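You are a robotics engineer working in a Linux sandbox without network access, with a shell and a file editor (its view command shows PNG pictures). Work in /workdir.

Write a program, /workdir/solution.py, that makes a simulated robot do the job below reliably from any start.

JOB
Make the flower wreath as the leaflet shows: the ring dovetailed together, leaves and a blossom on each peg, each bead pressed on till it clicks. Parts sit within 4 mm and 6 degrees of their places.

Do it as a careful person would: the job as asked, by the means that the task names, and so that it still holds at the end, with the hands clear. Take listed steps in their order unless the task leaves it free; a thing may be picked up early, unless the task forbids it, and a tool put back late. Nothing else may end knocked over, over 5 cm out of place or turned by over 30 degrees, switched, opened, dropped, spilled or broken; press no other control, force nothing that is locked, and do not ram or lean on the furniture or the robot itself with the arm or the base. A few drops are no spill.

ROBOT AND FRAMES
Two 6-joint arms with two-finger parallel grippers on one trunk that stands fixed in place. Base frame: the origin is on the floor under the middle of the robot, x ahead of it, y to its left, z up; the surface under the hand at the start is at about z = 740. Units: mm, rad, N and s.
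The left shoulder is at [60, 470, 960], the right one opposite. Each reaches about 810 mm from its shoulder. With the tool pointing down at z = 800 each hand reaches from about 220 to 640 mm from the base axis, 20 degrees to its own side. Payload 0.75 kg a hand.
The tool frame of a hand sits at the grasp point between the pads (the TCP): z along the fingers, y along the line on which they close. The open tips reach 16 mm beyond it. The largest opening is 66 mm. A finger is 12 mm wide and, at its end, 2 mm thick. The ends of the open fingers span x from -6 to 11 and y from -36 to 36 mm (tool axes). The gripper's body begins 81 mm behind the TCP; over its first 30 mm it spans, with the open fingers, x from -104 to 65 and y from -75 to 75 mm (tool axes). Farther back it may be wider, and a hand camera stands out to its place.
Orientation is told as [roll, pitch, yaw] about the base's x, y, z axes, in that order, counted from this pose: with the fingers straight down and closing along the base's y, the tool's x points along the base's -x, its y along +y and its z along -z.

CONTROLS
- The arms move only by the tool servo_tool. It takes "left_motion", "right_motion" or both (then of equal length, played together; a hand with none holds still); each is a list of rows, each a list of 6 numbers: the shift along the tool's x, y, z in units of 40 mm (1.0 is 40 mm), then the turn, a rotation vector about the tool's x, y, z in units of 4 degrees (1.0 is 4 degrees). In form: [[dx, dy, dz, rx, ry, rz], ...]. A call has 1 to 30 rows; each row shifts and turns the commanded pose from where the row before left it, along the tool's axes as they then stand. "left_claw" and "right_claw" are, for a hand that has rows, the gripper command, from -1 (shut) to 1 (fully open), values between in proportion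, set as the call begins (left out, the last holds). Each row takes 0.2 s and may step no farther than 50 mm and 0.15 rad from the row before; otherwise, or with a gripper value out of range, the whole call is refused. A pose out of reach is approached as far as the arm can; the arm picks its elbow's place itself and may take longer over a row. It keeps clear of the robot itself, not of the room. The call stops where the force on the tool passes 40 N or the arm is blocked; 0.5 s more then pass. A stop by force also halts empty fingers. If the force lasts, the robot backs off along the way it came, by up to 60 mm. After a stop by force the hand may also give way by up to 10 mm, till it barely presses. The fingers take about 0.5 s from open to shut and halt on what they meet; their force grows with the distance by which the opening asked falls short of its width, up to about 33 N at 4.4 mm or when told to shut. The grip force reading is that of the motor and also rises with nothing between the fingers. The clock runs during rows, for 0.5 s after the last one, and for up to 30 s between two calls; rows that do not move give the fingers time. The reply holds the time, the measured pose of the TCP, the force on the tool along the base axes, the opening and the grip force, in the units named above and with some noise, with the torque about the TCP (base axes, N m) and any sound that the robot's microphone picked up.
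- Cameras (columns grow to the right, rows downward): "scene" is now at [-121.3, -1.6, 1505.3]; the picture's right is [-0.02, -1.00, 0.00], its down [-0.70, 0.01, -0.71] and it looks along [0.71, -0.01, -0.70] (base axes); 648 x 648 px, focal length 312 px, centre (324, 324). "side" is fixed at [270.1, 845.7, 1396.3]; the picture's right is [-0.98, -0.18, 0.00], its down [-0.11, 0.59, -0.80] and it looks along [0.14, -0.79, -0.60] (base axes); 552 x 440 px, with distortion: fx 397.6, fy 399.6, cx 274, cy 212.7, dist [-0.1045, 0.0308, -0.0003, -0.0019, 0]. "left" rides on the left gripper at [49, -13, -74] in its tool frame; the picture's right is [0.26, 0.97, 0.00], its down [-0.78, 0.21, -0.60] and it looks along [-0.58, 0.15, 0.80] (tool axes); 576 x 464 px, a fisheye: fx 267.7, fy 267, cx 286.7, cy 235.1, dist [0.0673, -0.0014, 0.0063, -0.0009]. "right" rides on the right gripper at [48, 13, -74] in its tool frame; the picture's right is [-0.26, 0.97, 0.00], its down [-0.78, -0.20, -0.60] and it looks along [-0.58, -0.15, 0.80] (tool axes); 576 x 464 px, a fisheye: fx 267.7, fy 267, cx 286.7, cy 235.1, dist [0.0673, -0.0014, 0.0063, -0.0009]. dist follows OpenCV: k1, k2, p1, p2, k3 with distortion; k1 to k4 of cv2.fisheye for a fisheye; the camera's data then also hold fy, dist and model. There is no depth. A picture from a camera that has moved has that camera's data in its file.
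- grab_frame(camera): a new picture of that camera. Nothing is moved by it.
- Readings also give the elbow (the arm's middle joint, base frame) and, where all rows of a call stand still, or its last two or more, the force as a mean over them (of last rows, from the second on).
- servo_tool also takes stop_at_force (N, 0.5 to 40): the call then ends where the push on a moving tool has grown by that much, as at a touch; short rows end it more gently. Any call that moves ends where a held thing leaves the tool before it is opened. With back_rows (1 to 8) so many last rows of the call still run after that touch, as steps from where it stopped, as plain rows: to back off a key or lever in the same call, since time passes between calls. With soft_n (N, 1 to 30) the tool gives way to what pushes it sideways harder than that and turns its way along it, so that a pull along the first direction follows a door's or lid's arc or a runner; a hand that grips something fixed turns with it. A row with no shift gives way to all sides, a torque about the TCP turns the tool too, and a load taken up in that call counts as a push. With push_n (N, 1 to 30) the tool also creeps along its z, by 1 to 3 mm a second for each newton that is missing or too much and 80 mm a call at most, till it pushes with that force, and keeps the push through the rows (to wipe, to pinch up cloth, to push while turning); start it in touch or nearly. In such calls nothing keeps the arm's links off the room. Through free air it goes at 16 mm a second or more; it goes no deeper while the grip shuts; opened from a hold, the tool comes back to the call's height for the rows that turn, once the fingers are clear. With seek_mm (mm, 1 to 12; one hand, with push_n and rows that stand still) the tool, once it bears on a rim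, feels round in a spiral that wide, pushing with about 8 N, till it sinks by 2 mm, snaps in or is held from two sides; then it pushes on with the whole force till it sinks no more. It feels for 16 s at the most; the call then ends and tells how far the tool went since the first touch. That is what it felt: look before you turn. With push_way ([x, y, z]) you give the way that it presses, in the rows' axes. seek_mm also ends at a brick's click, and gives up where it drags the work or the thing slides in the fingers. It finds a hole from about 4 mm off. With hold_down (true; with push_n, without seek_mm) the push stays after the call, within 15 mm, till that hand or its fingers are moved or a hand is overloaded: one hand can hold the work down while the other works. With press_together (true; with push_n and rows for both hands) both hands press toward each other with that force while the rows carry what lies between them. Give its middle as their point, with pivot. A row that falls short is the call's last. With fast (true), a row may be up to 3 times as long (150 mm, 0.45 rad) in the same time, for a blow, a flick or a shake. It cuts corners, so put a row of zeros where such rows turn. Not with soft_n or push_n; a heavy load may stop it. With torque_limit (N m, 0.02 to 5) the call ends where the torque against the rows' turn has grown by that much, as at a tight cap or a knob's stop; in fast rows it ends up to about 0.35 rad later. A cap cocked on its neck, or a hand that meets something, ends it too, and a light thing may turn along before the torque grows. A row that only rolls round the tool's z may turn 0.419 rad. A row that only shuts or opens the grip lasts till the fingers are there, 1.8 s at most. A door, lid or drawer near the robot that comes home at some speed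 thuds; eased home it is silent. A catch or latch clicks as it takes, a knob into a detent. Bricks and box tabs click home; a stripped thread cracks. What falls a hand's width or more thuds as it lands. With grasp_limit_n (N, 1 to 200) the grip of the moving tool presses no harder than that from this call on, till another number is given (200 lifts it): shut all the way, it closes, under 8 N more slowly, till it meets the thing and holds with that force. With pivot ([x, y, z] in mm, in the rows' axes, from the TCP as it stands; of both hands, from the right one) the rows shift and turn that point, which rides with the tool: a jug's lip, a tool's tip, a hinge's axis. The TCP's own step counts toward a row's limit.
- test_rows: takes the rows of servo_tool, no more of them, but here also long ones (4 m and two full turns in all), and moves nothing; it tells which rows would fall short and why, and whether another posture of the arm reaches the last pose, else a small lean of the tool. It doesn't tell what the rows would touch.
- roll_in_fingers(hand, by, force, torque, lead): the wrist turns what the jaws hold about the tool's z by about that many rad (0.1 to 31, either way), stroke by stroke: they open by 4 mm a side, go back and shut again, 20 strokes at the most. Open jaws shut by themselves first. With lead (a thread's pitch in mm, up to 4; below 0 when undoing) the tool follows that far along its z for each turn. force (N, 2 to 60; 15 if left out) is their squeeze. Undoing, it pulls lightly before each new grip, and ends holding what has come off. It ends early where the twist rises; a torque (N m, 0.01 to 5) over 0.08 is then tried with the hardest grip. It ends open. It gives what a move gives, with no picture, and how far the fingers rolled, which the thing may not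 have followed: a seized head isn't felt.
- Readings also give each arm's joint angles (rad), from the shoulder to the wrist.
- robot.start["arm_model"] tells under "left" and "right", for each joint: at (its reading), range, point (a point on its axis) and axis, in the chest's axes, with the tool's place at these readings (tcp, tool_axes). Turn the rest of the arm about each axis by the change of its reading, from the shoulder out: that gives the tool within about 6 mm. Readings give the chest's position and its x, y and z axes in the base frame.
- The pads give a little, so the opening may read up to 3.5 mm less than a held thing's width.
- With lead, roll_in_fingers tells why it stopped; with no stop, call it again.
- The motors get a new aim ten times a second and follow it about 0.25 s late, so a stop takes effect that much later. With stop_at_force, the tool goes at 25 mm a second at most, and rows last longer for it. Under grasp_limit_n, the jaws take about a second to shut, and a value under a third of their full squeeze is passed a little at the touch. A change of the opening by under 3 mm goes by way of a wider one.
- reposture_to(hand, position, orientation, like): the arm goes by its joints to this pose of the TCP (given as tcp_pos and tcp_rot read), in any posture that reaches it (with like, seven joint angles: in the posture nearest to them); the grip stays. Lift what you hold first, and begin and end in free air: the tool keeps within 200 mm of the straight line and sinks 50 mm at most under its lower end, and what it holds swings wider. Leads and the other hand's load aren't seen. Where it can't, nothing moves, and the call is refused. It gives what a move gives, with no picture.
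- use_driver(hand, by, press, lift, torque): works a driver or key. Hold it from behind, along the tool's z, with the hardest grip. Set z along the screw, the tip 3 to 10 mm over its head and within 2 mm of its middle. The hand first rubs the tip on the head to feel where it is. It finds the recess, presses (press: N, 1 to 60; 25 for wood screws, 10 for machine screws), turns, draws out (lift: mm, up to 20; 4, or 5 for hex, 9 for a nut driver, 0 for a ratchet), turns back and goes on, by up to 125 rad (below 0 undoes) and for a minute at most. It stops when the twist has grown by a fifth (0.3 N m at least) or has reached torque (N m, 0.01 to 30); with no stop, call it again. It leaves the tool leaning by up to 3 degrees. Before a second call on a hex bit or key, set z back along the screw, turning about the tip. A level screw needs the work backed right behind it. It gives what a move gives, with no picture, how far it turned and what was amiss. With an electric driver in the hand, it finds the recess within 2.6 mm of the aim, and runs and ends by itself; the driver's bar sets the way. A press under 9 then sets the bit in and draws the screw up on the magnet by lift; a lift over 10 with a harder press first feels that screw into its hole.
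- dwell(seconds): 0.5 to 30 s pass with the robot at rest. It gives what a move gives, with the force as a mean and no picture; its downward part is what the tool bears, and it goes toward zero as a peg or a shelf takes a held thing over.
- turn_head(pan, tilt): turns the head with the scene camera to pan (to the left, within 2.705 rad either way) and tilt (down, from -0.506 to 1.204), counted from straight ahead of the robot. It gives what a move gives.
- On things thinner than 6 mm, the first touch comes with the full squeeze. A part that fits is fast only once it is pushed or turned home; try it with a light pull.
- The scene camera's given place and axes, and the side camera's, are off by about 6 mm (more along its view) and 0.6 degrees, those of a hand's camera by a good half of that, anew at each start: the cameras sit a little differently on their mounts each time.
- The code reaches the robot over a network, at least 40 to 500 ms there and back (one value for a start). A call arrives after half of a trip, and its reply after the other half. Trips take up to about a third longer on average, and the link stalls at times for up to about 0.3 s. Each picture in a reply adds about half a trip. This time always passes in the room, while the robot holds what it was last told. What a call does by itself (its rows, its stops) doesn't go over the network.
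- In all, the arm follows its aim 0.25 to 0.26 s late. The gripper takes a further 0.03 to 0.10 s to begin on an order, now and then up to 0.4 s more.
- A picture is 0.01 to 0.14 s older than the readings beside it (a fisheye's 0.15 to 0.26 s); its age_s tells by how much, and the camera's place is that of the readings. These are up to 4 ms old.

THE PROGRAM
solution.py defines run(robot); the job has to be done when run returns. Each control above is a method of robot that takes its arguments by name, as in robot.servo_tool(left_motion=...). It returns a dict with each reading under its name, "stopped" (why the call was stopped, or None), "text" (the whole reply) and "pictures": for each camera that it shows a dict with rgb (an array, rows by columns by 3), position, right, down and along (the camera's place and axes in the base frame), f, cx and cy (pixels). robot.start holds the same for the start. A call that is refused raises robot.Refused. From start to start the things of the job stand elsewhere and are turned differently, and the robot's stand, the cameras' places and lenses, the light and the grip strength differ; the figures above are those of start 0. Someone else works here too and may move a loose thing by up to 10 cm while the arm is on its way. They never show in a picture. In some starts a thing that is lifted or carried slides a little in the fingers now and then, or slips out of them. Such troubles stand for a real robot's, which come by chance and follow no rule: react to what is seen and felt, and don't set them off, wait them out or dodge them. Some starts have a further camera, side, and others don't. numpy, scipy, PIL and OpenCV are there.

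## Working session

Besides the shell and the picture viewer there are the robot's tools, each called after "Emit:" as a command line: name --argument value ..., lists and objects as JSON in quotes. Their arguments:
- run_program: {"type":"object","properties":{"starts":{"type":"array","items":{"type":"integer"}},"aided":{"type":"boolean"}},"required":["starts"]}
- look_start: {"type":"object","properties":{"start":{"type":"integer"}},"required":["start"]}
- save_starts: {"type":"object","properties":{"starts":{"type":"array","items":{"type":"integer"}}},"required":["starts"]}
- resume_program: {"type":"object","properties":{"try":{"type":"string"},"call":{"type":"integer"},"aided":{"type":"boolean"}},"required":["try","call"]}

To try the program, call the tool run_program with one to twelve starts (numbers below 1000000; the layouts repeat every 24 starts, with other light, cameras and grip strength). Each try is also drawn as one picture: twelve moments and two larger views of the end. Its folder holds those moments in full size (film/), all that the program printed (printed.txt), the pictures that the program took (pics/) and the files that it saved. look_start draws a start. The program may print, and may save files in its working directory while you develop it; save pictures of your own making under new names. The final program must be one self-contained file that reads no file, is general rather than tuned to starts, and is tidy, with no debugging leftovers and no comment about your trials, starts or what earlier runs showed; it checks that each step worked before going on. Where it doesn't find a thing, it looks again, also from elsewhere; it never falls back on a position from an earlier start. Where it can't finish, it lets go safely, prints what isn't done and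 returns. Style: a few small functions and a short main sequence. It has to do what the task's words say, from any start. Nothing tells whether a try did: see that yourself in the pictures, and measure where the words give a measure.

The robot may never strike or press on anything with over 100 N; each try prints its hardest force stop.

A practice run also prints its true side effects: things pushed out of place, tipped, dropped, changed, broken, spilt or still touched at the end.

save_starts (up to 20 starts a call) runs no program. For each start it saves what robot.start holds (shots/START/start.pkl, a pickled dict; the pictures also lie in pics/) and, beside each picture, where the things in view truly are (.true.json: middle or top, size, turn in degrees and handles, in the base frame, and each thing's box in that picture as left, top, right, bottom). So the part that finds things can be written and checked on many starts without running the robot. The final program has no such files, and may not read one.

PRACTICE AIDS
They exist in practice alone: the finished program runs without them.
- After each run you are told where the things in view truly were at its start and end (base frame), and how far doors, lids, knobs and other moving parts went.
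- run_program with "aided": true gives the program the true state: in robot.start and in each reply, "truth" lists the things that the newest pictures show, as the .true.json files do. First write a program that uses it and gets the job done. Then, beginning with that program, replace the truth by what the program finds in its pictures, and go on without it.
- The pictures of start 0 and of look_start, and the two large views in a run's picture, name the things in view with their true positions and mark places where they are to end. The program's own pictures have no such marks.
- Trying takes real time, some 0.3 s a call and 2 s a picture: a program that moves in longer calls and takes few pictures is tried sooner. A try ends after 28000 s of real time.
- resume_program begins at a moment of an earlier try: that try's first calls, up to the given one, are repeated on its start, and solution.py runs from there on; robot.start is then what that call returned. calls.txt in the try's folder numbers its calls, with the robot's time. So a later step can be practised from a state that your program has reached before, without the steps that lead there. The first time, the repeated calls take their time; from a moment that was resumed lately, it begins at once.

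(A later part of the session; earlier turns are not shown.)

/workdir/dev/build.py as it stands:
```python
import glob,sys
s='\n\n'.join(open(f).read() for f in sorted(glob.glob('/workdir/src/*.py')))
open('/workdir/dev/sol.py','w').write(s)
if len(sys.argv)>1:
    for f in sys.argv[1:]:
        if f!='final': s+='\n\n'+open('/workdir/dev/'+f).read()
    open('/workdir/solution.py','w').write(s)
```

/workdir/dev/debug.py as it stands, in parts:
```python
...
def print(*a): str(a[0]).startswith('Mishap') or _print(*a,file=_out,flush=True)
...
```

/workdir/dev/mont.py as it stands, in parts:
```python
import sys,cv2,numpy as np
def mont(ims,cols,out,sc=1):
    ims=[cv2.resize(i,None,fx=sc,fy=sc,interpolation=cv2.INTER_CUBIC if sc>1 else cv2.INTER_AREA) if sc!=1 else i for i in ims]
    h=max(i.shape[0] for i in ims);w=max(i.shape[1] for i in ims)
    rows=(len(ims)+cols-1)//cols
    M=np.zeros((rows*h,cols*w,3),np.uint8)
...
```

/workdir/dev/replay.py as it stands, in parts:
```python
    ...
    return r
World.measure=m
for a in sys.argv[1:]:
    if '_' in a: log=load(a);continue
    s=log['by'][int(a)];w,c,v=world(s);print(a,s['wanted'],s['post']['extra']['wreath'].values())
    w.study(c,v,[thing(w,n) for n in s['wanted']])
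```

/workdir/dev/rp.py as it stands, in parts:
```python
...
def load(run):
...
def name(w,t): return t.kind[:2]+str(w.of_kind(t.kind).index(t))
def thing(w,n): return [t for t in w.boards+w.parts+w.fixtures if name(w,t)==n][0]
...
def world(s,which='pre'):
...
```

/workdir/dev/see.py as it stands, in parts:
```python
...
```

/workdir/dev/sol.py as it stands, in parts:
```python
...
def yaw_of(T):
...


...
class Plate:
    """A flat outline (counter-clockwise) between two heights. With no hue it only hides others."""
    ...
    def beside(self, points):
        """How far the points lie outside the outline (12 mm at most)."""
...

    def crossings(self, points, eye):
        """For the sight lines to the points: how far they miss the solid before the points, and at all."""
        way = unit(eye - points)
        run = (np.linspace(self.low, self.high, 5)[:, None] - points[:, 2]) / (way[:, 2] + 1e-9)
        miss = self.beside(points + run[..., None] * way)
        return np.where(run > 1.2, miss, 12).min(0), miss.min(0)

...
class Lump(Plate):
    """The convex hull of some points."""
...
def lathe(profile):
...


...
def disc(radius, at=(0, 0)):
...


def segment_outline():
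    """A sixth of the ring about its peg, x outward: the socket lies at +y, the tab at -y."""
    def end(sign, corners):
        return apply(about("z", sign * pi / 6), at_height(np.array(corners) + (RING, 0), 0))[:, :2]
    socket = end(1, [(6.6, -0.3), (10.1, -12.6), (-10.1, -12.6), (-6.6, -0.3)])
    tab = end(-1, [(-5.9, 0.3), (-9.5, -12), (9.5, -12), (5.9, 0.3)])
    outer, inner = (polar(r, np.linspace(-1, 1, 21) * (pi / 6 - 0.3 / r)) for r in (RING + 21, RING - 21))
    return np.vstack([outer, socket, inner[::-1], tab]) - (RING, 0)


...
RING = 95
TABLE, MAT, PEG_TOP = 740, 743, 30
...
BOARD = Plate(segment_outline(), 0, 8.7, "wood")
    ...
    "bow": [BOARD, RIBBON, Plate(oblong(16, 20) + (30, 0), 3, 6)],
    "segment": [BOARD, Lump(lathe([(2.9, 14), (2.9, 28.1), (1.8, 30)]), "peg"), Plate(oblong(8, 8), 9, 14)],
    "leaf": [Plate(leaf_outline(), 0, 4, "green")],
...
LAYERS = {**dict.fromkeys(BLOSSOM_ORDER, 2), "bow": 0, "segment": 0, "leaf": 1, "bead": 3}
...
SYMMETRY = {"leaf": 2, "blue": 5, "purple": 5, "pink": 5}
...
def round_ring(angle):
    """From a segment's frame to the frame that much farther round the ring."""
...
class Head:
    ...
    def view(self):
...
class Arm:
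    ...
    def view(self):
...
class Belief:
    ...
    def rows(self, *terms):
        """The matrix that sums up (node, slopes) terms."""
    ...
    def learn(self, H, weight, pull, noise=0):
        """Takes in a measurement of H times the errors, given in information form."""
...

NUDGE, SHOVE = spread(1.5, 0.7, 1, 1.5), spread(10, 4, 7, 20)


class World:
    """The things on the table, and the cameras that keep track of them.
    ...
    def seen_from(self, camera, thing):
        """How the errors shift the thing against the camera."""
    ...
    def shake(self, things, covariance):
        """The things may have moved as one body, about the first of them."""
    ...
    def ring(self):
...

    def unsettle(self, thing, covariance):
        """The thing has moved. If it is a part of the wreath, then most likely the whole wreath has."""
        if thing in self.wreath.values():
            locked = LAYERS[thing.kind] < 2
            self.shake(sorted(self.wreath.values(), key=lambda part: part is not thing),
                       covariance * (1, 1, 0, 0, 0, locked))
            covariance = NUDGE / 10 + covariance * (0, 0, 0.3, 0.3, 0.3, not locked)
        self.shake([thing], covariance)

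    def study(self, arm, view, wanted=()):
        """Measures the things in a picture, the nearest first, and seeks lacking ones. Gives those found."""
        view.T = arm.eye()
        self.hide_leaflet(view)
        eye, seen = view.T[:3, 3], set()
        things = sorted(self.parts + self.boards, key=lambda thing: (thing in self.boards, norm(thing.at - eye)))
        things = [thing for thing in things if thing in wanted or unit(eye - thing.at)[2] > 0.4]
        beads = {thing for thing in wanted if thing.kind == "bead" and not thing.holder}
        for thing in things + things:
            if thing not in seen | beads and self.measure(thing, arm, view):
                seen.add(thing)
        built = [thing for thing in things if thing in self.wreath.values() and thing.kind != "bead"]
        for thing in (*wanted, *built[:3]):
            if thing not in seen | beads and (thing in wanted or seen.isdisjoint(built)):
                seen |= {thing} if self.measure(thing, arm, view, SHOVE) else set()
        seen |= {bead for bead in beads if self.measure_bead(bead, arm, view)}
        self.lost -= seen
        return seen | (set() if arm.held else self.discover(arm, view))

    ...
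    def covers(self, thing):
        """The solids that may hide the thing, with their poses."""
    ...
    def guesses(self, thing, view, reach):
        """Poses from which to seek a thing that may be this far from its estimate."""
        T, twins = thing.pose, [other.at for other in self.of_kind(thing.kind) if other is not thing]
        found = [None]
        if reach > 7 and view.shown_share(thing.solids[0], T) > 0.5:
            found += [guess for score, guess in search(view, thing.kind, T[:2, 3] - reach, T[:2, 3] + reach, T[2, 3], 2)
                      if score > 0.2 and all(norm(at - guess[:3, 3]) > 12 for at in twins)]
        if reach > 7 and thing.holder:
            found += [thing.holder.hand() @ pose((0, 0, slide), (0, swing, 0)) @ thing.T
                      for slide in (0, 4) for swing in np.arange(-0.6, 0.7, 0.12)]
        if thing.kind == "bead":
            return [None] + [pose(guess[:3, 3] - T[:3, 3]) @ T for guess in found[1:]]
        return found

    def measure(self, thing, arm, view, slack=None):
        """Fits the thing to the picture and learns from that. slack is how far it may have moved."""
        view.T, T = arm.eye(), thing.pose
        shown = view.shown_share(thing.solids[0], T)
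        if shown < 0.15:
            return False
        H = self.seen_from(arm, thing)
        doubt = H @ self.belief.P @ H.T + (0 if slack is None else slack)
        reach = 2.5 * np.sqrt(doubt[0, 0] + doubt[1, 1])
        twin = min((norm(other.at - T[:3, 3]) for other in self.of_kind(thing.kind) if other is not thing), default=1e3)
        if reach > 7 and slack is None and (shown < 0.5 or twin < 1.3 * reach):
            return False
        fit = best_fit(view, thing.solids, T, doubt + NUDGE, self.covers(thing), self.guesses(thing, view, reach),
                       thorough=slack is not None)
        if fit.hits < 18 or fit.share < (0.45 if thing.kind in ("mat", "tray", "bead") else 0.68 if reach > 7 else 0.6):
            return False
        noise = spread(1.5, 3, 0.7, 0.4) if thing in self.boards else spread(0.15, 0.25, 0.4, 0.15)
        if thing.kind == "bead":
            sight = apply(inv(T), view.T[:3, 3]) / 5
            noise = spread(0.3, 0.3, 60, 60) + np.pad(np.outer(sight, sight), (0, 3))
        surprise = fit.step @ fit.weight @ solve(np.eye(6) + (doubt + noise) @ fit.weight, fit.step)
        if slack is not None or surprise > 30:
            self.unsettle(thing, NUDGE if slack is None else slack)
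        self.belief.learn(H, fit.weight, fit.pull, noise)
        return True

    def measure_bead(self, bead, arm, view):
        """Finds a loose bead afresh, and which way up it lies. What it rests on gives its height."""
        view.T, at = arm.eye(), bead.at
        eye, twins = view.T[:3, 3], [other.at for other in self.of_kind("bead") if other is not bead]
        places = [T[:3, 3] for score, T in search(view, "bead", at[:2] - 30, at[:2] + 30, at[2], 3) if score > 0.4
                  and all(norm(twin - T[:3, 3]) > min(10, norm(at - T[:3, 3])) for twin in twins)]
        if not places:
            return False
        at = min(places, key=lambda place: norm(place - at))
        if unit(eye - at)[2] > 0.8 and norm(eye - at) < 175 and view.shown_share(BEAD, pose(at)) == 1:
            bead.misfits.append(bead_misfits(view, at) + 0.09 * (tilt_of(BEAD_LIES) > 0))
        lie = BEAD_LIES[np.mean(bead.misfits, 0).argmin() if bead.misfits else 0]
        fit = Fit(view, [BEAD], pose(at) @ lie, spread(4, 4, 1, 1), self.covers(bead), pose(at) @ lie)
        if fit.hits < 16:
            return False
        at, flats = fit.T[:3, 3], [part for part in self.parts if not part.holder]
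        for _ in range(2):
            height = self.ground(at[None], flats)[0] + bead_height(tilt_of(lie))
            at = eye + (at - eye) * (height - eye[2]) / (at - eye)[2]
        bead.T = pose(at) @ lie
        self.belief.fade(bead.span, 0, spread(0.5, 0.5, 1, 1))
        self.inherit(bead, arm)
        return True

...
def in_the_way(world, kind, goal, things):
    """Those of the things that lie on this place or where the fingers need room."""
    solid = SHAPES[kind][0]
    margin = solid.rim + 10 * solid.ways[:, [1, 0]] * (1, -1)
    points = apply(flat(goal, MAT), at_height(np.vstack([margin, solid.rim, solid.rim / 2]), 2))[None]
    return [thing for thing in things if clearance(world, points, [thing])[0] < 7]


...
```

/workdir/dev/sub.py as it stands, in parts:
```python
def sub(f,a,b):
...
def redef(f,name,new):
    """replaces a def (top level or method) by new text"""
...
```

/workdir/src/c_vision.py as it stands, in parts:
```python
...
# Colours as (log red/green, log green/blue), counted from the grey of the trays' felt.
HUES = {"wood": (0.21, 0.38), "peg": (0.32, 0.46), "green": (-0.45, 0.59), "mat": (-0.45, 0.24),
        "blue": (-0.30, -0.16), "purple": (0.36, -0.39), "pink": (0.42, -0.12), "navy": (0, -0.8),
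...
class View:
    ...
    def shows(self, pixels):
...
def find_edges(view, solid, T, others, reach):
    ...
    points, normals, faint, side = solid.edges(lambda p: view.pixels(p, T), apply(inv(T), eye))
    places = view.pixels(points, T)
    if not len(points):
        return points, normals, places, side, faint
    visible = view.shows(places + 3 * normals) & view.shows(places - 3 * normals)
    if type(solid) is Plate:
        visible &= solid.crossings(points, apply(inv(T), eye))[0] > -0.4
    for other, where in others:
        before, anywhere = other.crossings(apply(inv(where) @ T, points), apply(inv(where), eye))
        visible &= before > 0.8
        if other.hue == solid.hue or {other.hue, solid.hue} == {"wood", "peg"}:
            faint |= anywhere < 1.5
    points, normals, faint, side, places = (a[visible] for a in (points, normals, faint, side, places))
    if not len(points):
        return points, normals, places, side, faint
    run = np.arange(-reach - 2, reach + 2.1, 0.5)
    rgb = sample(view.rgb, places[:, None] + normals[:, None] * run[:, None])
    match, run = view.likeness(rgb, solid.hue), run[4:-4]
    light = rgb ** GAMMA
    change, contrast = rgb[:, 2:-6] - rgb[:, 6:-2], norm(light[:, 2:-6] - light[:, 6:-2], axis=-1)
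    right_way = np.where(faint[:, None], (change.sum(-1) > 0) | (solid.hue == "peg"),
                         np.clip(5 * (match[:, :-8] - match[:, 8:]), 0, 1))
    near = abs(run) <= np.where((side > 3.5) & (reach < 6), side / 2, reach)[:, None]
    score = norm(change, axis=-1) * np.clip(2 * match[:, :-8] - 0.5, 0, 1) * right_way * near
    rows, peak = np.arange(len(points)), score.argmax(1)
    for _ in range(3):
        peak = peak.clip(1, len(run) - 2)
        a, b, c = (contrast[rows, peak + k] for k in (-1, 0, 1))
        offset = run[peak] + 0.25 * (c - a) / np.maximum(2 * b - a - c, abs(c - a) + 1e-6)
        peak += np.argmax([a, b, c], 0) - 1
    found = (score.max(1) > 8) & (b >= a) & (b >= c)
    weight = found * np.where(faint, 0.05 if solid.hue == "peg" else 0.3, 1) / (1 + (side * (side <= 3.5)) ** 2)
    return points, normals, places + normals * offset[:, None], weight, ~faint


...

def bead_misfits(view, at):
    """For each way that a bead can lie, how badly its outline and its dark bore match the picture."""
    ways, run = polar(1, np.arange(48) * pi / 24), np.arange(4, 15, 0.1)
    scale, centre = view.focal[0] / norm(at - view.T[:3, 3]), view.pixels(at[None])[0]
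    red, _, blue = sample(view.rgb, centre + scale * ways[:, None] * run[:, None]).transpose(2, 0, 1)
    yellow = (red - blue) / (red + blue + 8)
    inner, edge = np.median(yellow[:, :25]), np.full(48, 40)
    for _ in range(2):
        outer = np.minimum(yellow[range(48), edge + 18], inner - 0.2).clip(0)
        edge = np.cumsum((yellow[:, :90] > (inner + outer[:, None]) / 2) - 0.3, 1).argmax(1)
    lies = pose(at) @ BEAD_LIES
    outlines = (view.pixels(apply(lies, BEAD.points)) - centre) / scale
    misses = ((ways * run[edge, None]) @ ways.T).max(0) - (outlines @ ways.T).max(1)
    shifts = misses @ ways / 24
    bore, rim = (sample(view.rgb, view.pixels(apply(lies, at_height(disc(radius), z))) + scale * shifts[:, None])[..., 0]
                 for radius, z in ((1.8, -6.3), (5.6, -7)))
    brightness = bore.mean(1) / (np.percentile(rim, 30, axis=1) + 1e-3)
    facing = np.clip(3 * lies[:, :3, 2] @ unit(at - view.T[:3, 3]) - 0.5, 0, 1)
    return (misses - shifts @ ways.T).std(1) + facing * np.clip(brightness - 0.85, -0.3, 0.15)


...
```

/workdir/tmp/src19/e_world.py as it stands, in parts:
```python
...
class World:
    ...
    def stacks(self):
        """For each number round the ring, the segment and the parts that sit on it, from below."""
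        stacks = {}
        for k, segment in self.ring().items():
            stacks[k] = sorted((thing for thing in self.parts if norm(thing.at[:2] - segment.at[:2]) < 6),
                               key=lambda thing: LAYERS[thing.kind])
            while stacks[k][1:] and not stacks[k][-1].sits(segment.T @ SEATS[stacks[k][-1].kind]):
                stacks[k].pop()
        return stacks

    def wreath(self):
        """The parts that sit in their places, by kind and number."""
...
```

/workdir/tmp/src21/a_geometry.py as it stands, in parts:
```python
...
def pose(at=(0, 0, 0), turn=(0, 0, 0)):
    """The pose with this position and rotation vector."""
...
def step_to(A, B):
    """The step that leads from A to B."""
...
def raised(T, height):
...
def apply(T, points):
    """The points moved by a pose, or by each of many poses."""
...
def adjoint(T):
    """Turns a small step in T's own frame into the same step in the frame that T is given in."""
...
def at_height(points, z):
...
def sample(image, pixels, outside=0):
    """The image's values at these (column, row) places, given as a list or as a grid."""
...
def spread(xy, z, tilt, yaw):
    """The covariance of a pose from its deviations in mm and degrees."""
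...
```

```bash
cd /workdir && cat > dev/e1.py <<'E'
from sub import *
sub('b','np.linspace(-1, 1, 21)','np.linspace(-1, 1, 91)')
sub('b','(1.8, 30)]), "peg")','(1.8, 30)]), "wood")')
sub('c','"wood": (0.21, 0.38), "peg": (0.32, 0.46), ','"wood": (0.21, 0.38), ')
sub('c','''        before, anywhere = other.crossings(apply(inv(where) @ T, points), apply(inv(where), eye))
        visible &= before > 0.8
        if other.hue == solid.hue or {other.hue, solid.hue} == {"wood", "peg"}:
            faint |= anywhere < 1.5
''','''        local = apply(inv(where) @ T, points)
        before, anywhere = other.crossings(local, apply(inv(where), eye))
        visible &= before > 0.8
        if other is solid is BOARD:
            visible &= (other.beside(local) > 3) | (abs(local - points)[:, 2] > 2.5)
        if other.hue == solid.hue:
            faint |= anywhere < 1.5
''')
sub('c','''    right_way = np.where(faint[:, None], (change.sum(-1) > 0) | (solid.hue == "peg"),
                         np.clip(5 * (match[:, :-8] - match[:, 8:]), 0, 1))
''','''    shaded = faint & (type(solid) is Plate)
    right_way = np.where(shaded[:, None], change.sum(-1) > 0, np.clip(5 * (match[:, :-8] - match[:, 8:]) - 2 * faint[:, None], 0, 1))
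''')
sub('c','np.where(faint, 0.05 if solid.hue == "peg" else 0.3, 1)','np.where(shaded, 0.3, 1)')
sub('c','''def bead_misfits(''','''def find_seam(view, T, others):
    """How far round the ring the dark seam at a segment's socket shows from where it should; None if unclear."""
    ends = (BOARD.beside(apply(round_ring(-pi / 3), at_height(BOARD.rim, 0))) < 1) & (abs(norm(BOARD.rim + (RING, 0), axis=1) - RING) < 19.5)
    slides = np.arange(-20, 20.1, 0.4)
    poses = T @ np.array([round_ring(slide / RING) for slide in slides])
    lines = np.array([apply(poses, at_height(BOARD.widened(out)[ends], BOARD.high)) for out in (-1.2, 0.3, 1.8)])
    pixels, eye = view.pixels(lines), view.T[:3, 3]
    clear = view.shows(pixels[1]) & (norm(lines[1] - eye, axis=-1) < 200)
    for other, where in others if clear.any() else ():
        before = other.crossings(apply(inv(where), lines[1].reshape(-1, 3)), apply(inv(where), eye))[0]
        clear &= before.reshape(clear.shape) > 2
    left, middle, right = (np.log(sample(view.rgb, line).sum(-1) + 15) for line in pixels)
    scores = ((np.minimum(left, right) - middle).clip(-0.1, 0.3) * clear).sum(1) / (clear.sum(1) + 14)
    best = slides[scores.argmax()]
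    if scores.max() > max(0.06, 2 * scores[abs(slides - best) > 3].max()):
        return np.average(slides, weights=(scores - 0.6 * scores.max()).clip(0))
    return None


def bead_misfits(''')
sub('b','''    def crossings(self''','''    def widened(self, margin):
        """The rim's points, each moved outward by the margin."""
        return self.rim + margin * self.ways[:, [1, 0]] * (1, -1)

    def crossings(self''')
sub('f','''    margin = solid.rim + 10 * solid.ways[:, [1, 0]] * (1, -1)
''','')
sub('f','np.vstack([margin, solid.rim,','np.vstack([solid.widened(10), solid.rim,')
redef('e','unsettle','''
    def unsettle(self, thing, covariance):
        """The thing has moved. If it is a part of the wreath, then most likely the whole wreath has."""
        if thing in self.wreath.values():
            in_ring = LAYERS[thing.kind] == 0
            self.shake_wreath(thing, covariance * (1, 1, 0, 0, 0, in_ring))
            covariance = NUDGE * FLAT / 10 + (0 if in_ring else covariance * (0, 0, 0.3, 0.3, 0.3, 1))
        self.shake([thing], covariance)

    def shake_wreath(self, part, covariance):
        self.shake(sorted(self.wreath.values(), key=lambda other: other is not part), covariance)

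    def join(self, thing, k):
        """The thing sits in place number k now. On a peg, it shows where that is."""
        self.wreath[thing.kind, k] = thing
        if thing.kind in SYMMETRY:
            peg, weight = inv(thing.T) @ self.ring()[k].T, np.diag([4.0, 4, 0, 0, 0, 0])
            H = self.belief.rows((thing, np.eye(6)), (self.ring()[k], -adjoint(peg)))
            self.belief.learn(H, weight, weight[:, :3] @ peg[:3, 3])
''')
sub('e','''        seen |= {bead for bead in beads if self.measure_bead(bead, arm, view)}
''','''        for k, segment in self.ring().items():
            if (k + 1) % 6 in self.ring() and not seen.isdisjoint(built):
                self.measure_seam(segment, self.ring()[(k + 1) % 6], arm, view)
        seen |= {bead for bead in beads if self.measure_bead(bead, arm, view)}
''')
sub('e','''        if thing.kind == "bead":
            return [None] + [pose(guess[:3, 3] - T[:3, 3]) @ T for guess in found[1:]]
''','''        if thing.kind == "bead" or thing in self.ring().values() and len(self.ring()) > 1:
            middle = (0 if thing.kind == "bead" else -RING, 0, 0)
            return [None] + [pose(apply(guess, middle) - apply(T, middle)) @ T for guess in found[1:]]
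''')
sub('e','''        doubt = H @ self.belief.P @ H.T + (0 if slack is None else slack)
''','''        in_ring = thing in self.ring().values()
        free = FLAT if in_ring else 1
        doubt = H @ self.belief.P @ H.T + (0 if slack is None else slack * free)
''')
sub('e','''doubt + NUDGE, self.covers(thing), self.guesses(thing, view, reach),
                       thorough=slack is not None)''','''doubt + NUDGE * free, self.covers(thing),
                       self.guesses(thing, view, reach), thorough=slack is not None and not in_ring)''')
sub('e','''        if slack is not None or surprise > 30:
''','''        if slack is not None or surprise > 30:
            if thing in self.wreath.values() and fit.merit < 40:
                return False
''')
sub('e','''NUDGE, SHOVE = spread(1.5, 0.7, 1, 1.5), spread(10, 4, 7, 20)
''','''NUDGE, SHOVE = spread(1.5, 0.7, 1, 1.5), spread(10, 4, 7, 20)
FLAT = np.array([1, 1, 0.01, 0.01, 0.01, 1])
''')
sub('e','''    def measure_bead(''','''    def measure_seam(self, segment, following, arm, view):
        """The ring's outline is alike all round, so its seams have to tell how it is turned."""
        view.T = arm.eye()
        slide = find_seam(view, segment.T, [(solid, segment.T) for solid in segment.solids] + self.covers(segment))
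        if slide is not None:
            seam = segment.T @ raised(round_ring(pi / 6), BOARD.high)
            H = sum(adjoint(inv(seam) @ part.T) @ self.seen_from(arm, part) for part in (segment, following)) / 2
            if slide ** 2 > 9 * (H[1] @ self.belief.P @ H[1] + 0.3):
                turn = step_to(np.eye(4), round_ring(0.01 / RING)) * 100 * slide
                self.shake_wreath(segment, np.outer(turn, turn))
            weight = np.diag([0, 5.0, 0, 0, 0, 0])
            self.belief.learn(H, weight, weight[1] * slide)

    def measure_bead(''')
sub('dev/replay.py','World.measure=m','''World.measure=m
fs=sol.find_seam
def g(*a):
    r=fs(*a)
    if r is not None: print('  seam %.1f'%r)
    return r
sol.find_seam=g''')
E
python3 dev/e1.py && python3 dev/build.py && cat dev/yawerr.py; sed -n '/^def stepped/,/^def spread/p' src/a_geometry.py; python3 dev/replay.py 20_2 82 90 20_0 211 20_7 107 20_5 35 | cut -c1-150
```

```text
"""yawerr.py RUN: pictures at which the mean yaw error of the ring, or its true pose, changes"""
from rp import *
runs=sys.argv[1:] if '_' in sys.argv[1] else ['%s_%s'%(sys.argv[1],d.split('start')[1]) for d in sorted(glob.glob('/workdir/runs/%03d_start*'%int(sys.argv[1])),key=lambda d:int(d.split('start')[1]))]
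for r in runs:
    log=load(r);last=None;out=[]
    for s in log['snaps']:
        b=[t for t in s['truth'] or [] if t['name']=='bow segment']
        if not b or ('bow',0) not in s['post']['extra']['wreath']: continue
        T=[t[1] for t in s['post']['things'] if t[0]=='bow'][0]
        e=(np.degrees(yaw_of(T))-b[0]['yaw']-90+180)%360-180;now=np.r_[e,b[0]['yaw'],b[0]['centre'][:2]]
        if last is None or (abs(now-last)>(1.8,3.5,6,6)).any():
            out.append('#%d%s n%d err%.1f true(%d %d y%d)'%(s['pic'],s['cam'][0],len(s['post']['extra']['wreath']),e,*now[2:],now[1]));last=now
    print(r,'; '.join(out[:12]))
def stepped(T, step):
    """T after a shift and a turn along its own axes."""
    return T @ pose(step[:3], step[3:])


def step_to(A, B):
    """The step that leads from A to B."""
    D = inv(A) @ B
    return np.r_[D[:3, 3], cv2.Rodrigues(D[:3, :3])[0].ravel()]


def raised(T, height):
    return pose((0, 0, height)) @ T


def apply(T, points):
    """The points moved by a pose, or by each of many poses."""
    return np.asarray(points) @ np.swapaxes(T[..., :3, :3], -1, -2) + (T[:3, 3] if T.ndim == 2 else T[:, None, :3, 3])


def adjoint(T):
    """Turns a small step in T's own frame into the same step in the frame that T is given in."""
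    R = T[:3, :3]
    return np.block([[R, np.cross(T[:3, 3], R.T).T], [np.zeros((3, 3)), R]])


def unit(v):
    return v / (norm(v, axis=-1, keepdims=True) + 1e-12)


def polar(radius, angle):
    return np.stack([radius * np.cos(angle), radius * np.sin(angle)], -1)


def at_height(points, z):
    return np.concatenate([points, np.full(np.shape(points)[:-1] + (1,), z)], -1)


def yaw_of(T):
    return np.arctan2(T[1, 0], T[0, 0])


def tilt_of(T):
    return np.arccos(np.clip(T[..., 2, 2], -1, 1))


def flat(T, z):
    """T laid level at this height."""
    return pose((T[0, 3], T[1, 3], z), yaw_of(T) * UP)


def grid(low, high, cell):
    return np.stack(np.meshgrid(*(np.arange(a, b + cell / 2, cell) for a, b in zip(low, high)), indexing="ij"), -1)


def along_loop(corners, count):
    """Evenly spaced places on a closed polygon: the corner before each, and the share of that side."""
    run = np.r_[0, np.cumsum(norm(np.roll(corners, -1, 0) - corners, axis=1))]
    places = np.interp((np.arange(count) + 0.5) / count * run[-1], run, np.arange(len(run)))
    return places.astype(int), (places % 1)[:, None]


def sample(image, pixels, outside=0):
    """The image's values at these (column, row) places, given as a list or as a grid."""
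    grid = np.asarray(pixels, np.float32)
    values = cv2.remap(image, grid if grid.ndim == 3 else grid[None], None, cv2.INTER_LINEAR,
                       borderValue=outside)
    return values if grid.ndim == 3 else values[0]


def spread(xy, z, tilt, yaw):
82 ['le2'] dict_values(['bo0', 'se0', 'se2', 'se1', 'se3', 'se4', 'le4', 'le0'])
  le2 True  hits 142 0.91 [0.05 0.09 -0.26|-0.23 -0.33 -0.05] doubt [0.16 0.16 0.29|0.67 0.48 0.16] ring -0.0
  se3 True  hits 45 0.98 [0.02 0.08 0.81|-0.03 -0.12 0.03] doubt [0.39 0.41 0.46|0.19 0.21 0.17] ring -0.0
  se1 True  hits 26 1.00 [-0.08 -0.01 -0.00|-0.00 0.00 0.35] doubt [0.31 0.34 0.37|0.18 0.19 0.17] ring -0.0
  le0 True  hits 51 0.93 [0.51 0.55 -0.46|-0.17 -0.52 0.39] doubt [0.28 0.27 0.47|0.59 0.46 0.19] ring -0.0
  se4 False  hits 20 0.94 [3.93 -2.23 -0.28|-0.05 0.10 2.82] doubt [0.21 0.22 0.35|0.19 0.19 0.17] ring +0.0
  se2 True  hits 35 1.00 [-0.61 0.04 -0.08|-0.01 0.02 -0.08] doubt [0.25 0.27 0.42|0.17 0.16 0.20] ring -0.0
  bo0 True  hits 69 1.00 [0.39 0.22 -0.00|0.00 -0.02 -0.24] doubt [0.28 0.30 0.37|0.16 0.16 0.23] ring -0.1
  ma0 True  hits 83 1.00 [0.37 -0.46 0.05|-0.30 -0.26 0.05] doubt [0.32 0.34 0.35|0.16 0.14 0.11] ring +0.0
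  se4 False  hits 18 0.89 [3.68 -0.64 -0.28|-0.07 0.10 3.57] doubt [0.20 0.22 0.30|0.17 0.18 0.17] ring +0.0
  seam 0.4
  seam -0.1
90 ['le2'] dict_values(['bo0', 'se0', 'se2', 'se1', 'se3', 'se4', 'le4', 'le0'])
  le2 True  hits 145 0.93 [0.02 0.01 0.52|-0.08 -0.53 -0.00] doubt [0.13 0.13 0.21|0.57 0.45 0.14] ring +0.0
  se3 True  hits 59 0.92 [0.14 0.22 -0.19|-0.14 0.01 0.24] doubt [0.27 0.36 0.32|0.18 0.20 0.22] ring +0.0
  le0 False  hits 0 0.00 [0.00 0.00 0.00|0.00 0.00 0.00] doubt [0.68 0.55 0.48|0.54 0.43 0.76] ring +0.0
  se1 True  hits 28 1.00 [-0.46 -0.30 -0.04|-0.02 0.00 0.18] doubt [0.32 0.29 0.34|0.20 0.21 0.30] ring +0.0
  se4 False  hits 8 0.88 [-0.89 1.04 -0.25|-0.05 0.02 0.18] doubt [0.48 0.63 0.62|0.64 0.78 0.51] ring +0.0
  se2 True  hits 30 1.00 [-0.56 -0.01 -0.03|0.03 -0.02 0.03] doubt [0.44 0.49 0.54|0.51 0.31 0.57] ring +0.0
  bo0 True  hits 48 1.00 [-0.07 0.01 -0.12|-0.01 -0.03 -0.08] doubt [0.55 0.64 0.55|0.18 0.19 0.47] ring -0.0
  le1 True  hits 58 0.89 [0.76 -0.05 0.36|-0.18 -0.12 0.13] doubt [0.64 0.46 0.53|0.43 0.52 0.48] ring +0.0
  ma0 True  hits 68 1.00 [0.13 -0.22 0.04|-0.11 -0.12 0.13] doubt [0.52 0.59 0.46|0.17 0.17 0.16] ring +0.0
  le0 False  hits 0 0.00 [0.00 0.00 0.00|0.00 0.00 0.00] doubt [0.67 0.53 0.46|0.54 0.42 0.76] ring +0.0
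  se4 False  hits 8 0.88 [-1.01 0.97 -0.22|-0.05 0.02 0.11] doubt [0.47 0.63 0.60|0.63 0.78 0.51] ring +0.0
  seam -12.8
211 ['le0'] dict_values(['bo0', 'se0', 'se3', 'se1', 'se4', 'se2', 'le4'])
  le0 True  hits 89 0.85 [-0.09 -0.05 -0.16|-0.06 -0.16 0.03] doubt [0.16 0.16 0.27|0.72 0.45 0.16] ring +0.0
  se3 False  hits 16 1.00 [-0.40 0.22 0.48|0.00 -0.14 -0.22] doubt [0.38 0.39 0.50|0.29 0.38 0.17] ring +0.0
  be1 True  hits 21 0.57 [0.41 -0.06 1.67|0.43 1.27 -0.11] doubt [0.41 0.42 0.46|0.99 1.00 0.99] ring +0.0
  le4 True  hits 69 0.85 [0.38 0.52 -0.46|0.50 -0.87 0.08] doubt [0.33 0.31 0.46|0.20 0.21 0.17] ring +0.0
  se0 False  hits 40 0.83 [1.69 -1.16 0.07|-0.16 0.09 1.75] doubt [0.21 0.22 0.34|0.20 0.20 0.15] ring +0.0
  bo0 True  hits 63 0.98 [-0.12 0.08 0.02|-0.09 -0.08 -0.07] doubt [0.26 0.28 0.44|0.22 0.27 0.16] ring -0.0
  se2 True  hits 74 0.96 [-0.67 -0.75 0.47|-0.00 -0.06 0.03] doubt [0.25 0.31 0.42|0.22 0.21 0.20] ring +0.0
  se1 True  hits 63 1.00 [0.05 0.08 0.01|-0.02 0.04 0.04] doubt [0.22 0.24 0.31|0.16 0.17 0.18] ring +0.0
  ma0 True  hits 69 0.96 [0.53 -0.32 -0.07|0.14 -0.06 0.28] doubt [0.25 0.29 0.32|0.13 0.16 0.10] ring -0.0
  tr0 True  hits 90 1.00 [-0.03 0.11 0.04|-0.03 0.06 0.08] doubt [0.63 0.35 0.68|0.16 0.18 0.11] ring -0.0
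  se3 False  hits 17 1.00 [-0.22 0.13 0.25|-0.01 -0.12 -0.03] doubt [0.19 0.22 0.37|0.27 0.37 0.15] ring +0.0
  se0 False  hits 39 0.79 [1.65 -1.56 -0.04|-0.13 0.06 1.61] doubt [0.18 0.21 0.28|0.18 0.18 0.14] ring +0.0
  seam 0.2
107 ['le3'] dict_values(['bo0', 'se2', 'se3', 'se1', 'se4', 'se0', 'le4', 'le1', 'le0'])
  le3 True  hits 95 0.89 [0.00 -0.03 0.25|-0.23 0.21 -0.01] doubt [0.16 0.16 0.28|0.75 0.45 0.16] ring -0.0
  se1 True  hits 23 1.00 [-0.10 -0.22 0.01|0.00 -0.00 0.37] doubt [0.40 0.40 0.48|0.20 0.21 0.16] ring -0.0
  le0 True  hits 100 0.80 [0.51 0.63 0.09|0.21 -1.09 0.19] doubt [0.29 0.29 0.47|0.20 0.20 0.16] ring -0.0
  se0 True  hits 69 0.91 [0.07 2.59 0.28|0.00 -0.09 1.64] doubt [0.20 0.23 0.33|0.19 0.19 0.16] ring +1.5
  le1 True  hits 27 0.75 [-1.70 1.23 0.28|0.84 0.16 -1.35] doubt [0.67 0.87 0.38|0.20 0.18 0.52] ring -0.9
  se4 True  hits 87 1.00 [1.02 0.12 0.06|-0.08 0.01 -0.09] doubt [0.35 0.29 0.33|0.18 0.22 0.29] ring -0.0
  bo0 True  hits 54 1.00 [-0.54 0.07 -0.11|0.00 -0.05 -0.03] doubt [0.34 0.67 0.44|0.17 0.17 0.31] ring -0.1
  se2 True  hits 54 1.00 [0.51 0.17 -0.02|0.01 -0.04 -0.27] doubt [0.42 0.38 0.34|0.17 0.18 0.28] ring +0.1
  ma0 True  hits 94 1.00 [-1.15 0.28 0.44|-0.39 -0.14 -0.30] doubt [0.41 0.39 0.37|0.16 0.14 0.14] ring +0.0
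  seam -1.1
  seam -2.0
35 ['se1'] dict_values(['bo0', 'se0'])
  se1 True  hits 144 0.94 [0.00 0.20 0.11|-0.62 0.09 0.08] doubt [0.16 0.17 0.26|0.44 0.55 0.16] ring -0.0
  bo0 False  hits 35 0.81 [2.09 1.42 1.94|0.08 -0.06 -3.26] doubt [0.66 0.69 0.78|0.25 0.25 0.27] ring +0.0
  se0 True  hits 217 0.92 [-0.10 -0.55 0.86|0.15 -0.12 -0.11] doubt [0.68 0.76 0.80|0.25 0.23 0.23] ring +0.0
  ma0 True  hits 121 0.98 [0.51 -0.26 -0.08|-0.12 -0.09 0.10] doubt [0.56 0.56 0.55|0.22 0.24 0.17] ring -0.0
  bo0 False  hits 35 0.79 [1.86 1.49 1.11|-0.17 -0.10 -3.45] doubt [0.30 0.48 0.47|0.21 0.22 0.24] ring +0.0
  seam 0.9
```

```bash
cd /workdir && cat > dev/edges.py <<'E'
"""edges.py RUN n thing ... : found edges of that thing's first fit -> tmp/m.png"""
from rp import *
import sol
fe=sol.find_edges;rec=[]
def spy(*a): r=fe(*a);rec.append(r);return r
sol.find_edges=spy
ims=[];A=sys.argv[1:]
for r,n,nm in zip(A[::3],A[1::3],A[2::3]):
    s=load(r)['by'][int(n)];w,c,v=world(s);t=thing(w,nm);got=[]
    me=World.measure
    def m(w,x,a,v,slack=None):
        rec.clear();o=me(w,x,a,v,slack)
        if x is t and not got: got.extend(rec[-sum(bool(s.hue) for s in t.solids):])
        return o
    World.measure=m;w.study(c,v,[thing(w,n) for n in s['wanted']]);World.measure=me
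    P=np.vstack([g[2] for g in got]);mid=(P.max(0)+P.min(0))/2;h=int(np.ptp(P,axis=0).max()/2+12);sc=210/h
    M=np.float32([[sc,0,210-mid[0]*sc],[0,sc,210-mid[1]*sc]]);im=cv2.warpAffine(np.uint8(v.rgb[...,::-1]),M,(420,420),flags=cv2.INTER_CUBIC)
    for g in got:
        for p,wt,nd in zip(*g[2:]): cv2.circle(im,tuple(np.int32((p-mid)*sc+210.5)),1,(0,0,255) if wt==0 else (0,255,0) if nd else (255,128,0),-1)
    ims.append(im)
ims+=[0*ims[0]]*(-len(ims)%3)
cv2.imwrite('tmp/m.png',np.vstack([np.hstack(ims[i:i+3]) for i in range(0,len(ims),3)]))
E
python3 dev/edges.py 20_7 107 se0 20_0 211 se0 20_2 82 se4
```

```text
(no output)
```

View /workdir/tmp/m.png

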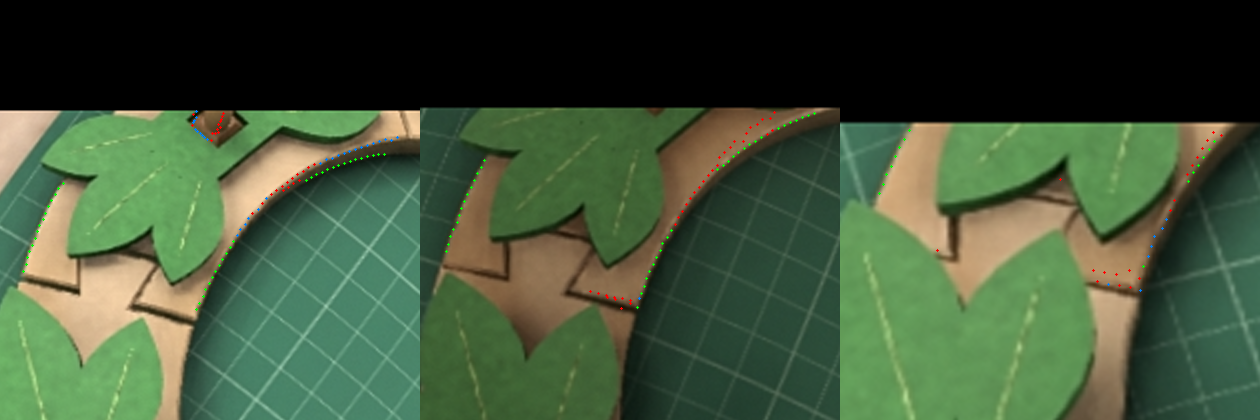

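```bash
cd /workdir && cat > dev/e1.py <<'E'
from sub import *
sub('b','Lump(lathe([(2.9, 14), (2.9, 28.1), (1.8, 30)]), "wood")','Plate(disc(2.9), 14, PEG_TOP)')
sub('c','(other.beside(local) > 3)','(other.beside(local) > 8)')
sub('c','''    shaded = faint & (type(solid) is Plate)
    right_way = np.where(shaded[:, None], change.sum(-1) > 0, np.clip(5 * (match[:, :-8] - match[:, 8:]) - 2 * faint[:, None], 0, 1))
''','''    right_way = np.where(faint[:, None], change.sum(-1) > 0, np.clip(5 * (match[:, :-8] - match[:, 8:]), 0, 1))
''')
sub('c','np.where(shaded, 0.3, 1)','np.where(faint, 0.3, 1)')
E
python3 dev/e1.py && python3 dev/build.py && cat > dev/t_ring.py <<'E'
"""re-studies every picture with a ring from its logged prior: ring yaw error before/after, rejected fits"""
from rp import *
import sol
me=World.measure;ev=[]
def m(w,t,a,v,slack=None):
    r=me(w,t,a,v,slack)
    if r and slack is not None and t in w.wreath.values(): ev.append('S'+name(w,t))
    return r
World.measure=m
un=World.unsettle
def u(w,t,c):
    if t in w.wreath.values(): ev.append('u'+name(w,t))
    un(w,t,c)
World.unsettle=u
fs=sol.find_seam;sm=[]
def g(*a):
    r=fs(*a)
    if r is not None: sm.append(r)
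    return r
sol.find_seam=g
for r in sys.argv[1:]:
    log=load(r);out=[];n=ns=0;t0=time.process_time()
    for s in log['snaps']:
        if len(s['pre']['extra']['wreath'])<2: continue
        w,c,v=world(s);ev.clear();sm.clear();ring=list(w.ring().values());y=[yaw_of(t.T) for t in ring]
        seen=w.study(c,v,[thing(w,n) for n in s['wanted']]);n+=1;ns+=bool(sm)
        d=np.degrees(np.mean([(yaw_of(t.T)-a+pi)%(2*pi)-pi for t,a in zip(ring,y)]))
        none=seen.isdisjoint(w.wreath.values()) and any(name(w,t) in s['seen'] for t in w.wreath.values())
        if abs(d)>.9 or none or any(e[0]=='S' for e in ev): out.append('#%d %+.1f %s%s%s'%(s['pic'],d,np.round(sm,1),'NONE'*none,''.join(ev)))
    print(r,n,'seams in',ns,'%.2fs'%((time.process_time()-t0)/max(n,1)),len(out),'; '.join(out[:9]),flush=True)
E
(python3 dev/t_ring.py 20_1 20_3 20_4 20_2 > tmp/a.txt 2>&1 &  python3 dev/t_ring.py 20_8 20_11 20_9 20_5 > tmp/b.txt 2>&1; wait); cat tmp/a.txt tmp/b.txt
```

```text
20_1 165 seams in 109 0.25s 1 #65 +1.0 [-1.4]use2
20_3 134 seams in 67 0.22s 4 #38 +1.1 [2.1]; #116 -1.2 [ 0.2 -2.1]; #136 +0.0 []NONE; #139 +5.1 [-0.3  1. ]upu0
20_4 208 seams in 124 0.22s 6 #35 +1.5 [2.4]; #80 +0.9 []use2use0; #81 -1.2 [-1.]; #103 -0.0 []NONE; #112 +2.1 [7.]use2; #196 +0.0 []NONE
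20_2 223 seams in 65 0.23s 42 #83 -6.9 [-11.7   0.6]; #84 -7.6 [-12.8]; #85 -9.9 [-16.8]; #86 -9.1 [-15.1]; #87 -9.0 [-14.8]; #88 -7.8 [-13.]; #89 -8.1 [-14.1]; #90 -7.6 [-12.7]; #91 -7.5 [-12.6]
20_8 136 seams in 89 0.25s 2 #145 +1.2 [-0.6 -1.2  1.9]; #146 +1.1 [ 0.8 -0.6  0.2  1.9]
20_11 139 seams in 73 0.20s 1 #46 +1.8 [1.6]
20_9 157 seams in 55 0.41s 8 #36 -3.6 [1.1]ubo0; #37 +1.2 [1.2]; #56 +0.9 []; #97 -3.5 [-1.5 -0.5 -0.8]ule4ule0ule1; #109 -0.0 []NONE; #111 +10.6 [0.8 2.8]ubl0ule3; #113 +2.7 [3.5]ule3; #114 +1.1 [1.1 2.5]ule3
20_5 97 seams in 2 0.12s 6 #36 +1.2 []use0; #38 +1.2 []; #42 +1.1 []; #113 -1.0 []; #115 +0.0 []NONE; #117 -0.0 []NONE
```

```bash
cd /workdir && python3 dev/replay.py 20_3 136 20_4 103 196 20_9 109 | cut -c1-75 | grep -v "hits 0 "; python3 dev/see.py 20_3 136 20_4 103 196 20_9 109 20_5 38 42 pre sc=0.75 cols=3
```

```text
136 ['be3'] dict_values(['bo0', 'se3', 'se1', 'se2', 'se0', 'se4', 'le4', '
  bo0 False  hits 58 0.18 [1.15 0.08 -0.03|-0.01 -0.05 -0.09] doubt [1.22 1
  le4 False  hits 47 0.50 [-0.63 -1.59 -0.43|-0.06 0.49 -0.82] doubt [1.30 
  se4 False  hits 24 0.36 [-0.74 -1.26 0.11|0.03 0.11 1.13] doubt [1.87 1.3
  se3 False  hits 14 0.03 [1.88 -0.95 0.69|-0.08 0.12 0.84] doubt [1.97 1.3
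  tr0 True  hits 157 0.86 [0.43 0.41 -0.51|0.32 -0.06 -0.00] doubt [1.08 1.
  ma0 True  hits 140 0.94 [0.72 1.21 -1.31|-0.86 -0.25 0.28] doubt [1.42 1.
  bo0 False  hits 58 0.20 [0.45 0.16 0.82|-0.04 0.04 -0.17] doubt [1.05 1.1
  le4 False  hits 46 0.53 [-0.10 -1.04 0.92|0.45 0.23 -0.22] doubt [1.01 1.
  se4 False  hits 25 0.42 [-1.07 -0.78 0.92|0.14 0.13 0.85] doubt [1.27 1.0
  se3 False  hits 15 0.06 [1.40 -0.85 1.62|-0.16 0.17 0.97] doubt [1.27 1.1
  bo0 False SLACK hits 59 0.16 [0.66 -1.02 0.88|0.03 -0.20 -0.66] doubt [1.
  le4 False SLACK hits 49 0.72 [-8.92 -7.46 2.39|-5.79 2.91 -5.18] doubt [1
  se4 False SLACK hits 24 0.34 [-1.12 -1.55 1.10|0.26 0.72 -0.02] doubt [1.
103 ['se3'] dict_values(['bo0', 'se2', 'se0', 'se1', 'se4'])
  se3 True  hits 185 0.92 [-0.05 -0.13 0.06|0.30 0.09 -0.01] doubt [0.47 0.
  le3 True  hits 116 0.88 [-0.29 -0.58 -0.10|-0.09 0.12 -0.10] doubt [0.40 
  se4 False  hits 43 0.56 [0.39 -3.44 -0.44|0.24 0.58 1.31] doubt [0.80 0.9
  tr0 True  hits 167 1.00 [0.10 0.22 0.02|0.07 -0.47 -0.01] doubt [0.43 0.4
  ma0 True  hits 160 0.97 [0.02 0.98 0.08|0.17 0.21 -0.04] doubt [0.60 0.40
  se4 False  hits 43 0.56 [0.42 -3.62 -0.38|0.25 0.65 1.15] doubt [0.78 0.9
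  se4 False SLACK hits 56 0.70 [0.36 -7.78 0.35|0.15 1.37 -0.75] doubt [0.7
196 ['be0'] dict_values(['bo0', 'se2', 'se0', 'se1', 'se4', 'se3', 'le3', '
  be2 True  hits 36 0.75 [-2.02 -1.70 1.47|-0.94 -2.14 0.32] doubt [1.07 1.
  bl0 False  hits 21 0.00 [-0.16 -0.45 -0.42|0.05 -0.02 -0.20] doubt [1.17 
  se2 False  hits 16 0.52 [-0.59 0.45 -0.01|-0.01 0.00 -0.42] doubt [0.90 1
  be4 True  hits 47 0.98 [-3.11 -3.36 3.01|3.08 0.76 -0.12] doubt [0.66 0.6
  tr0 True  hits 142 0.99 [-0.23 0.20 0.00|0.05 0.05 0.04] doubt [0.75 0.63
  bl0 False  hits 19 0.00 [-0.18 -0.40 -0.37|0.05 0.00 -0.24] doubt [1.07 0
  se2 False  hits 16 0.61 [-0.64 0.24 0.07|-0.02 0.01 -0.21] doubt [0.85 1.
109 ['pu1'] dict_values(['bo0', 'se1', 'se3', 'se0', 'se4', 'se2', 'le4', '
  pu1 True  hits 171 1.00 [-0.43 -0.93 0.34|-0.24 -0.09 0.01] doubt [1.06 1
  bl1 True  hits 169 1.00 [0.37 0.02 0.07|0.12 0.13 -0.01] doubt [0.27 0.34
  pu0 True  hits 20 1.00 [0.00 -0.11 0.04|0.07 0.15 0.11] doubt [0.18 0.33 
  se3 False  hits 17 0.59 [-1.84 2.12 1.68|-0.07 0.30 -3.14] doubt [0.51 0.
  tr1 True  hits 157 1.00 [-0.44 -0.06 -0.64|0.15 0.11 -0.07] doubt [0.40 0
  se3 False  hits 16 0.55 [-1.91 2.10 1.59|-0.06 0.28 -3.13] doubt [0.51 0.
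  se3 False SLACK hits 16 0.59 [-5.63 0.31 0.12|-0.04 0.01 -7.54] doubt [0.
```

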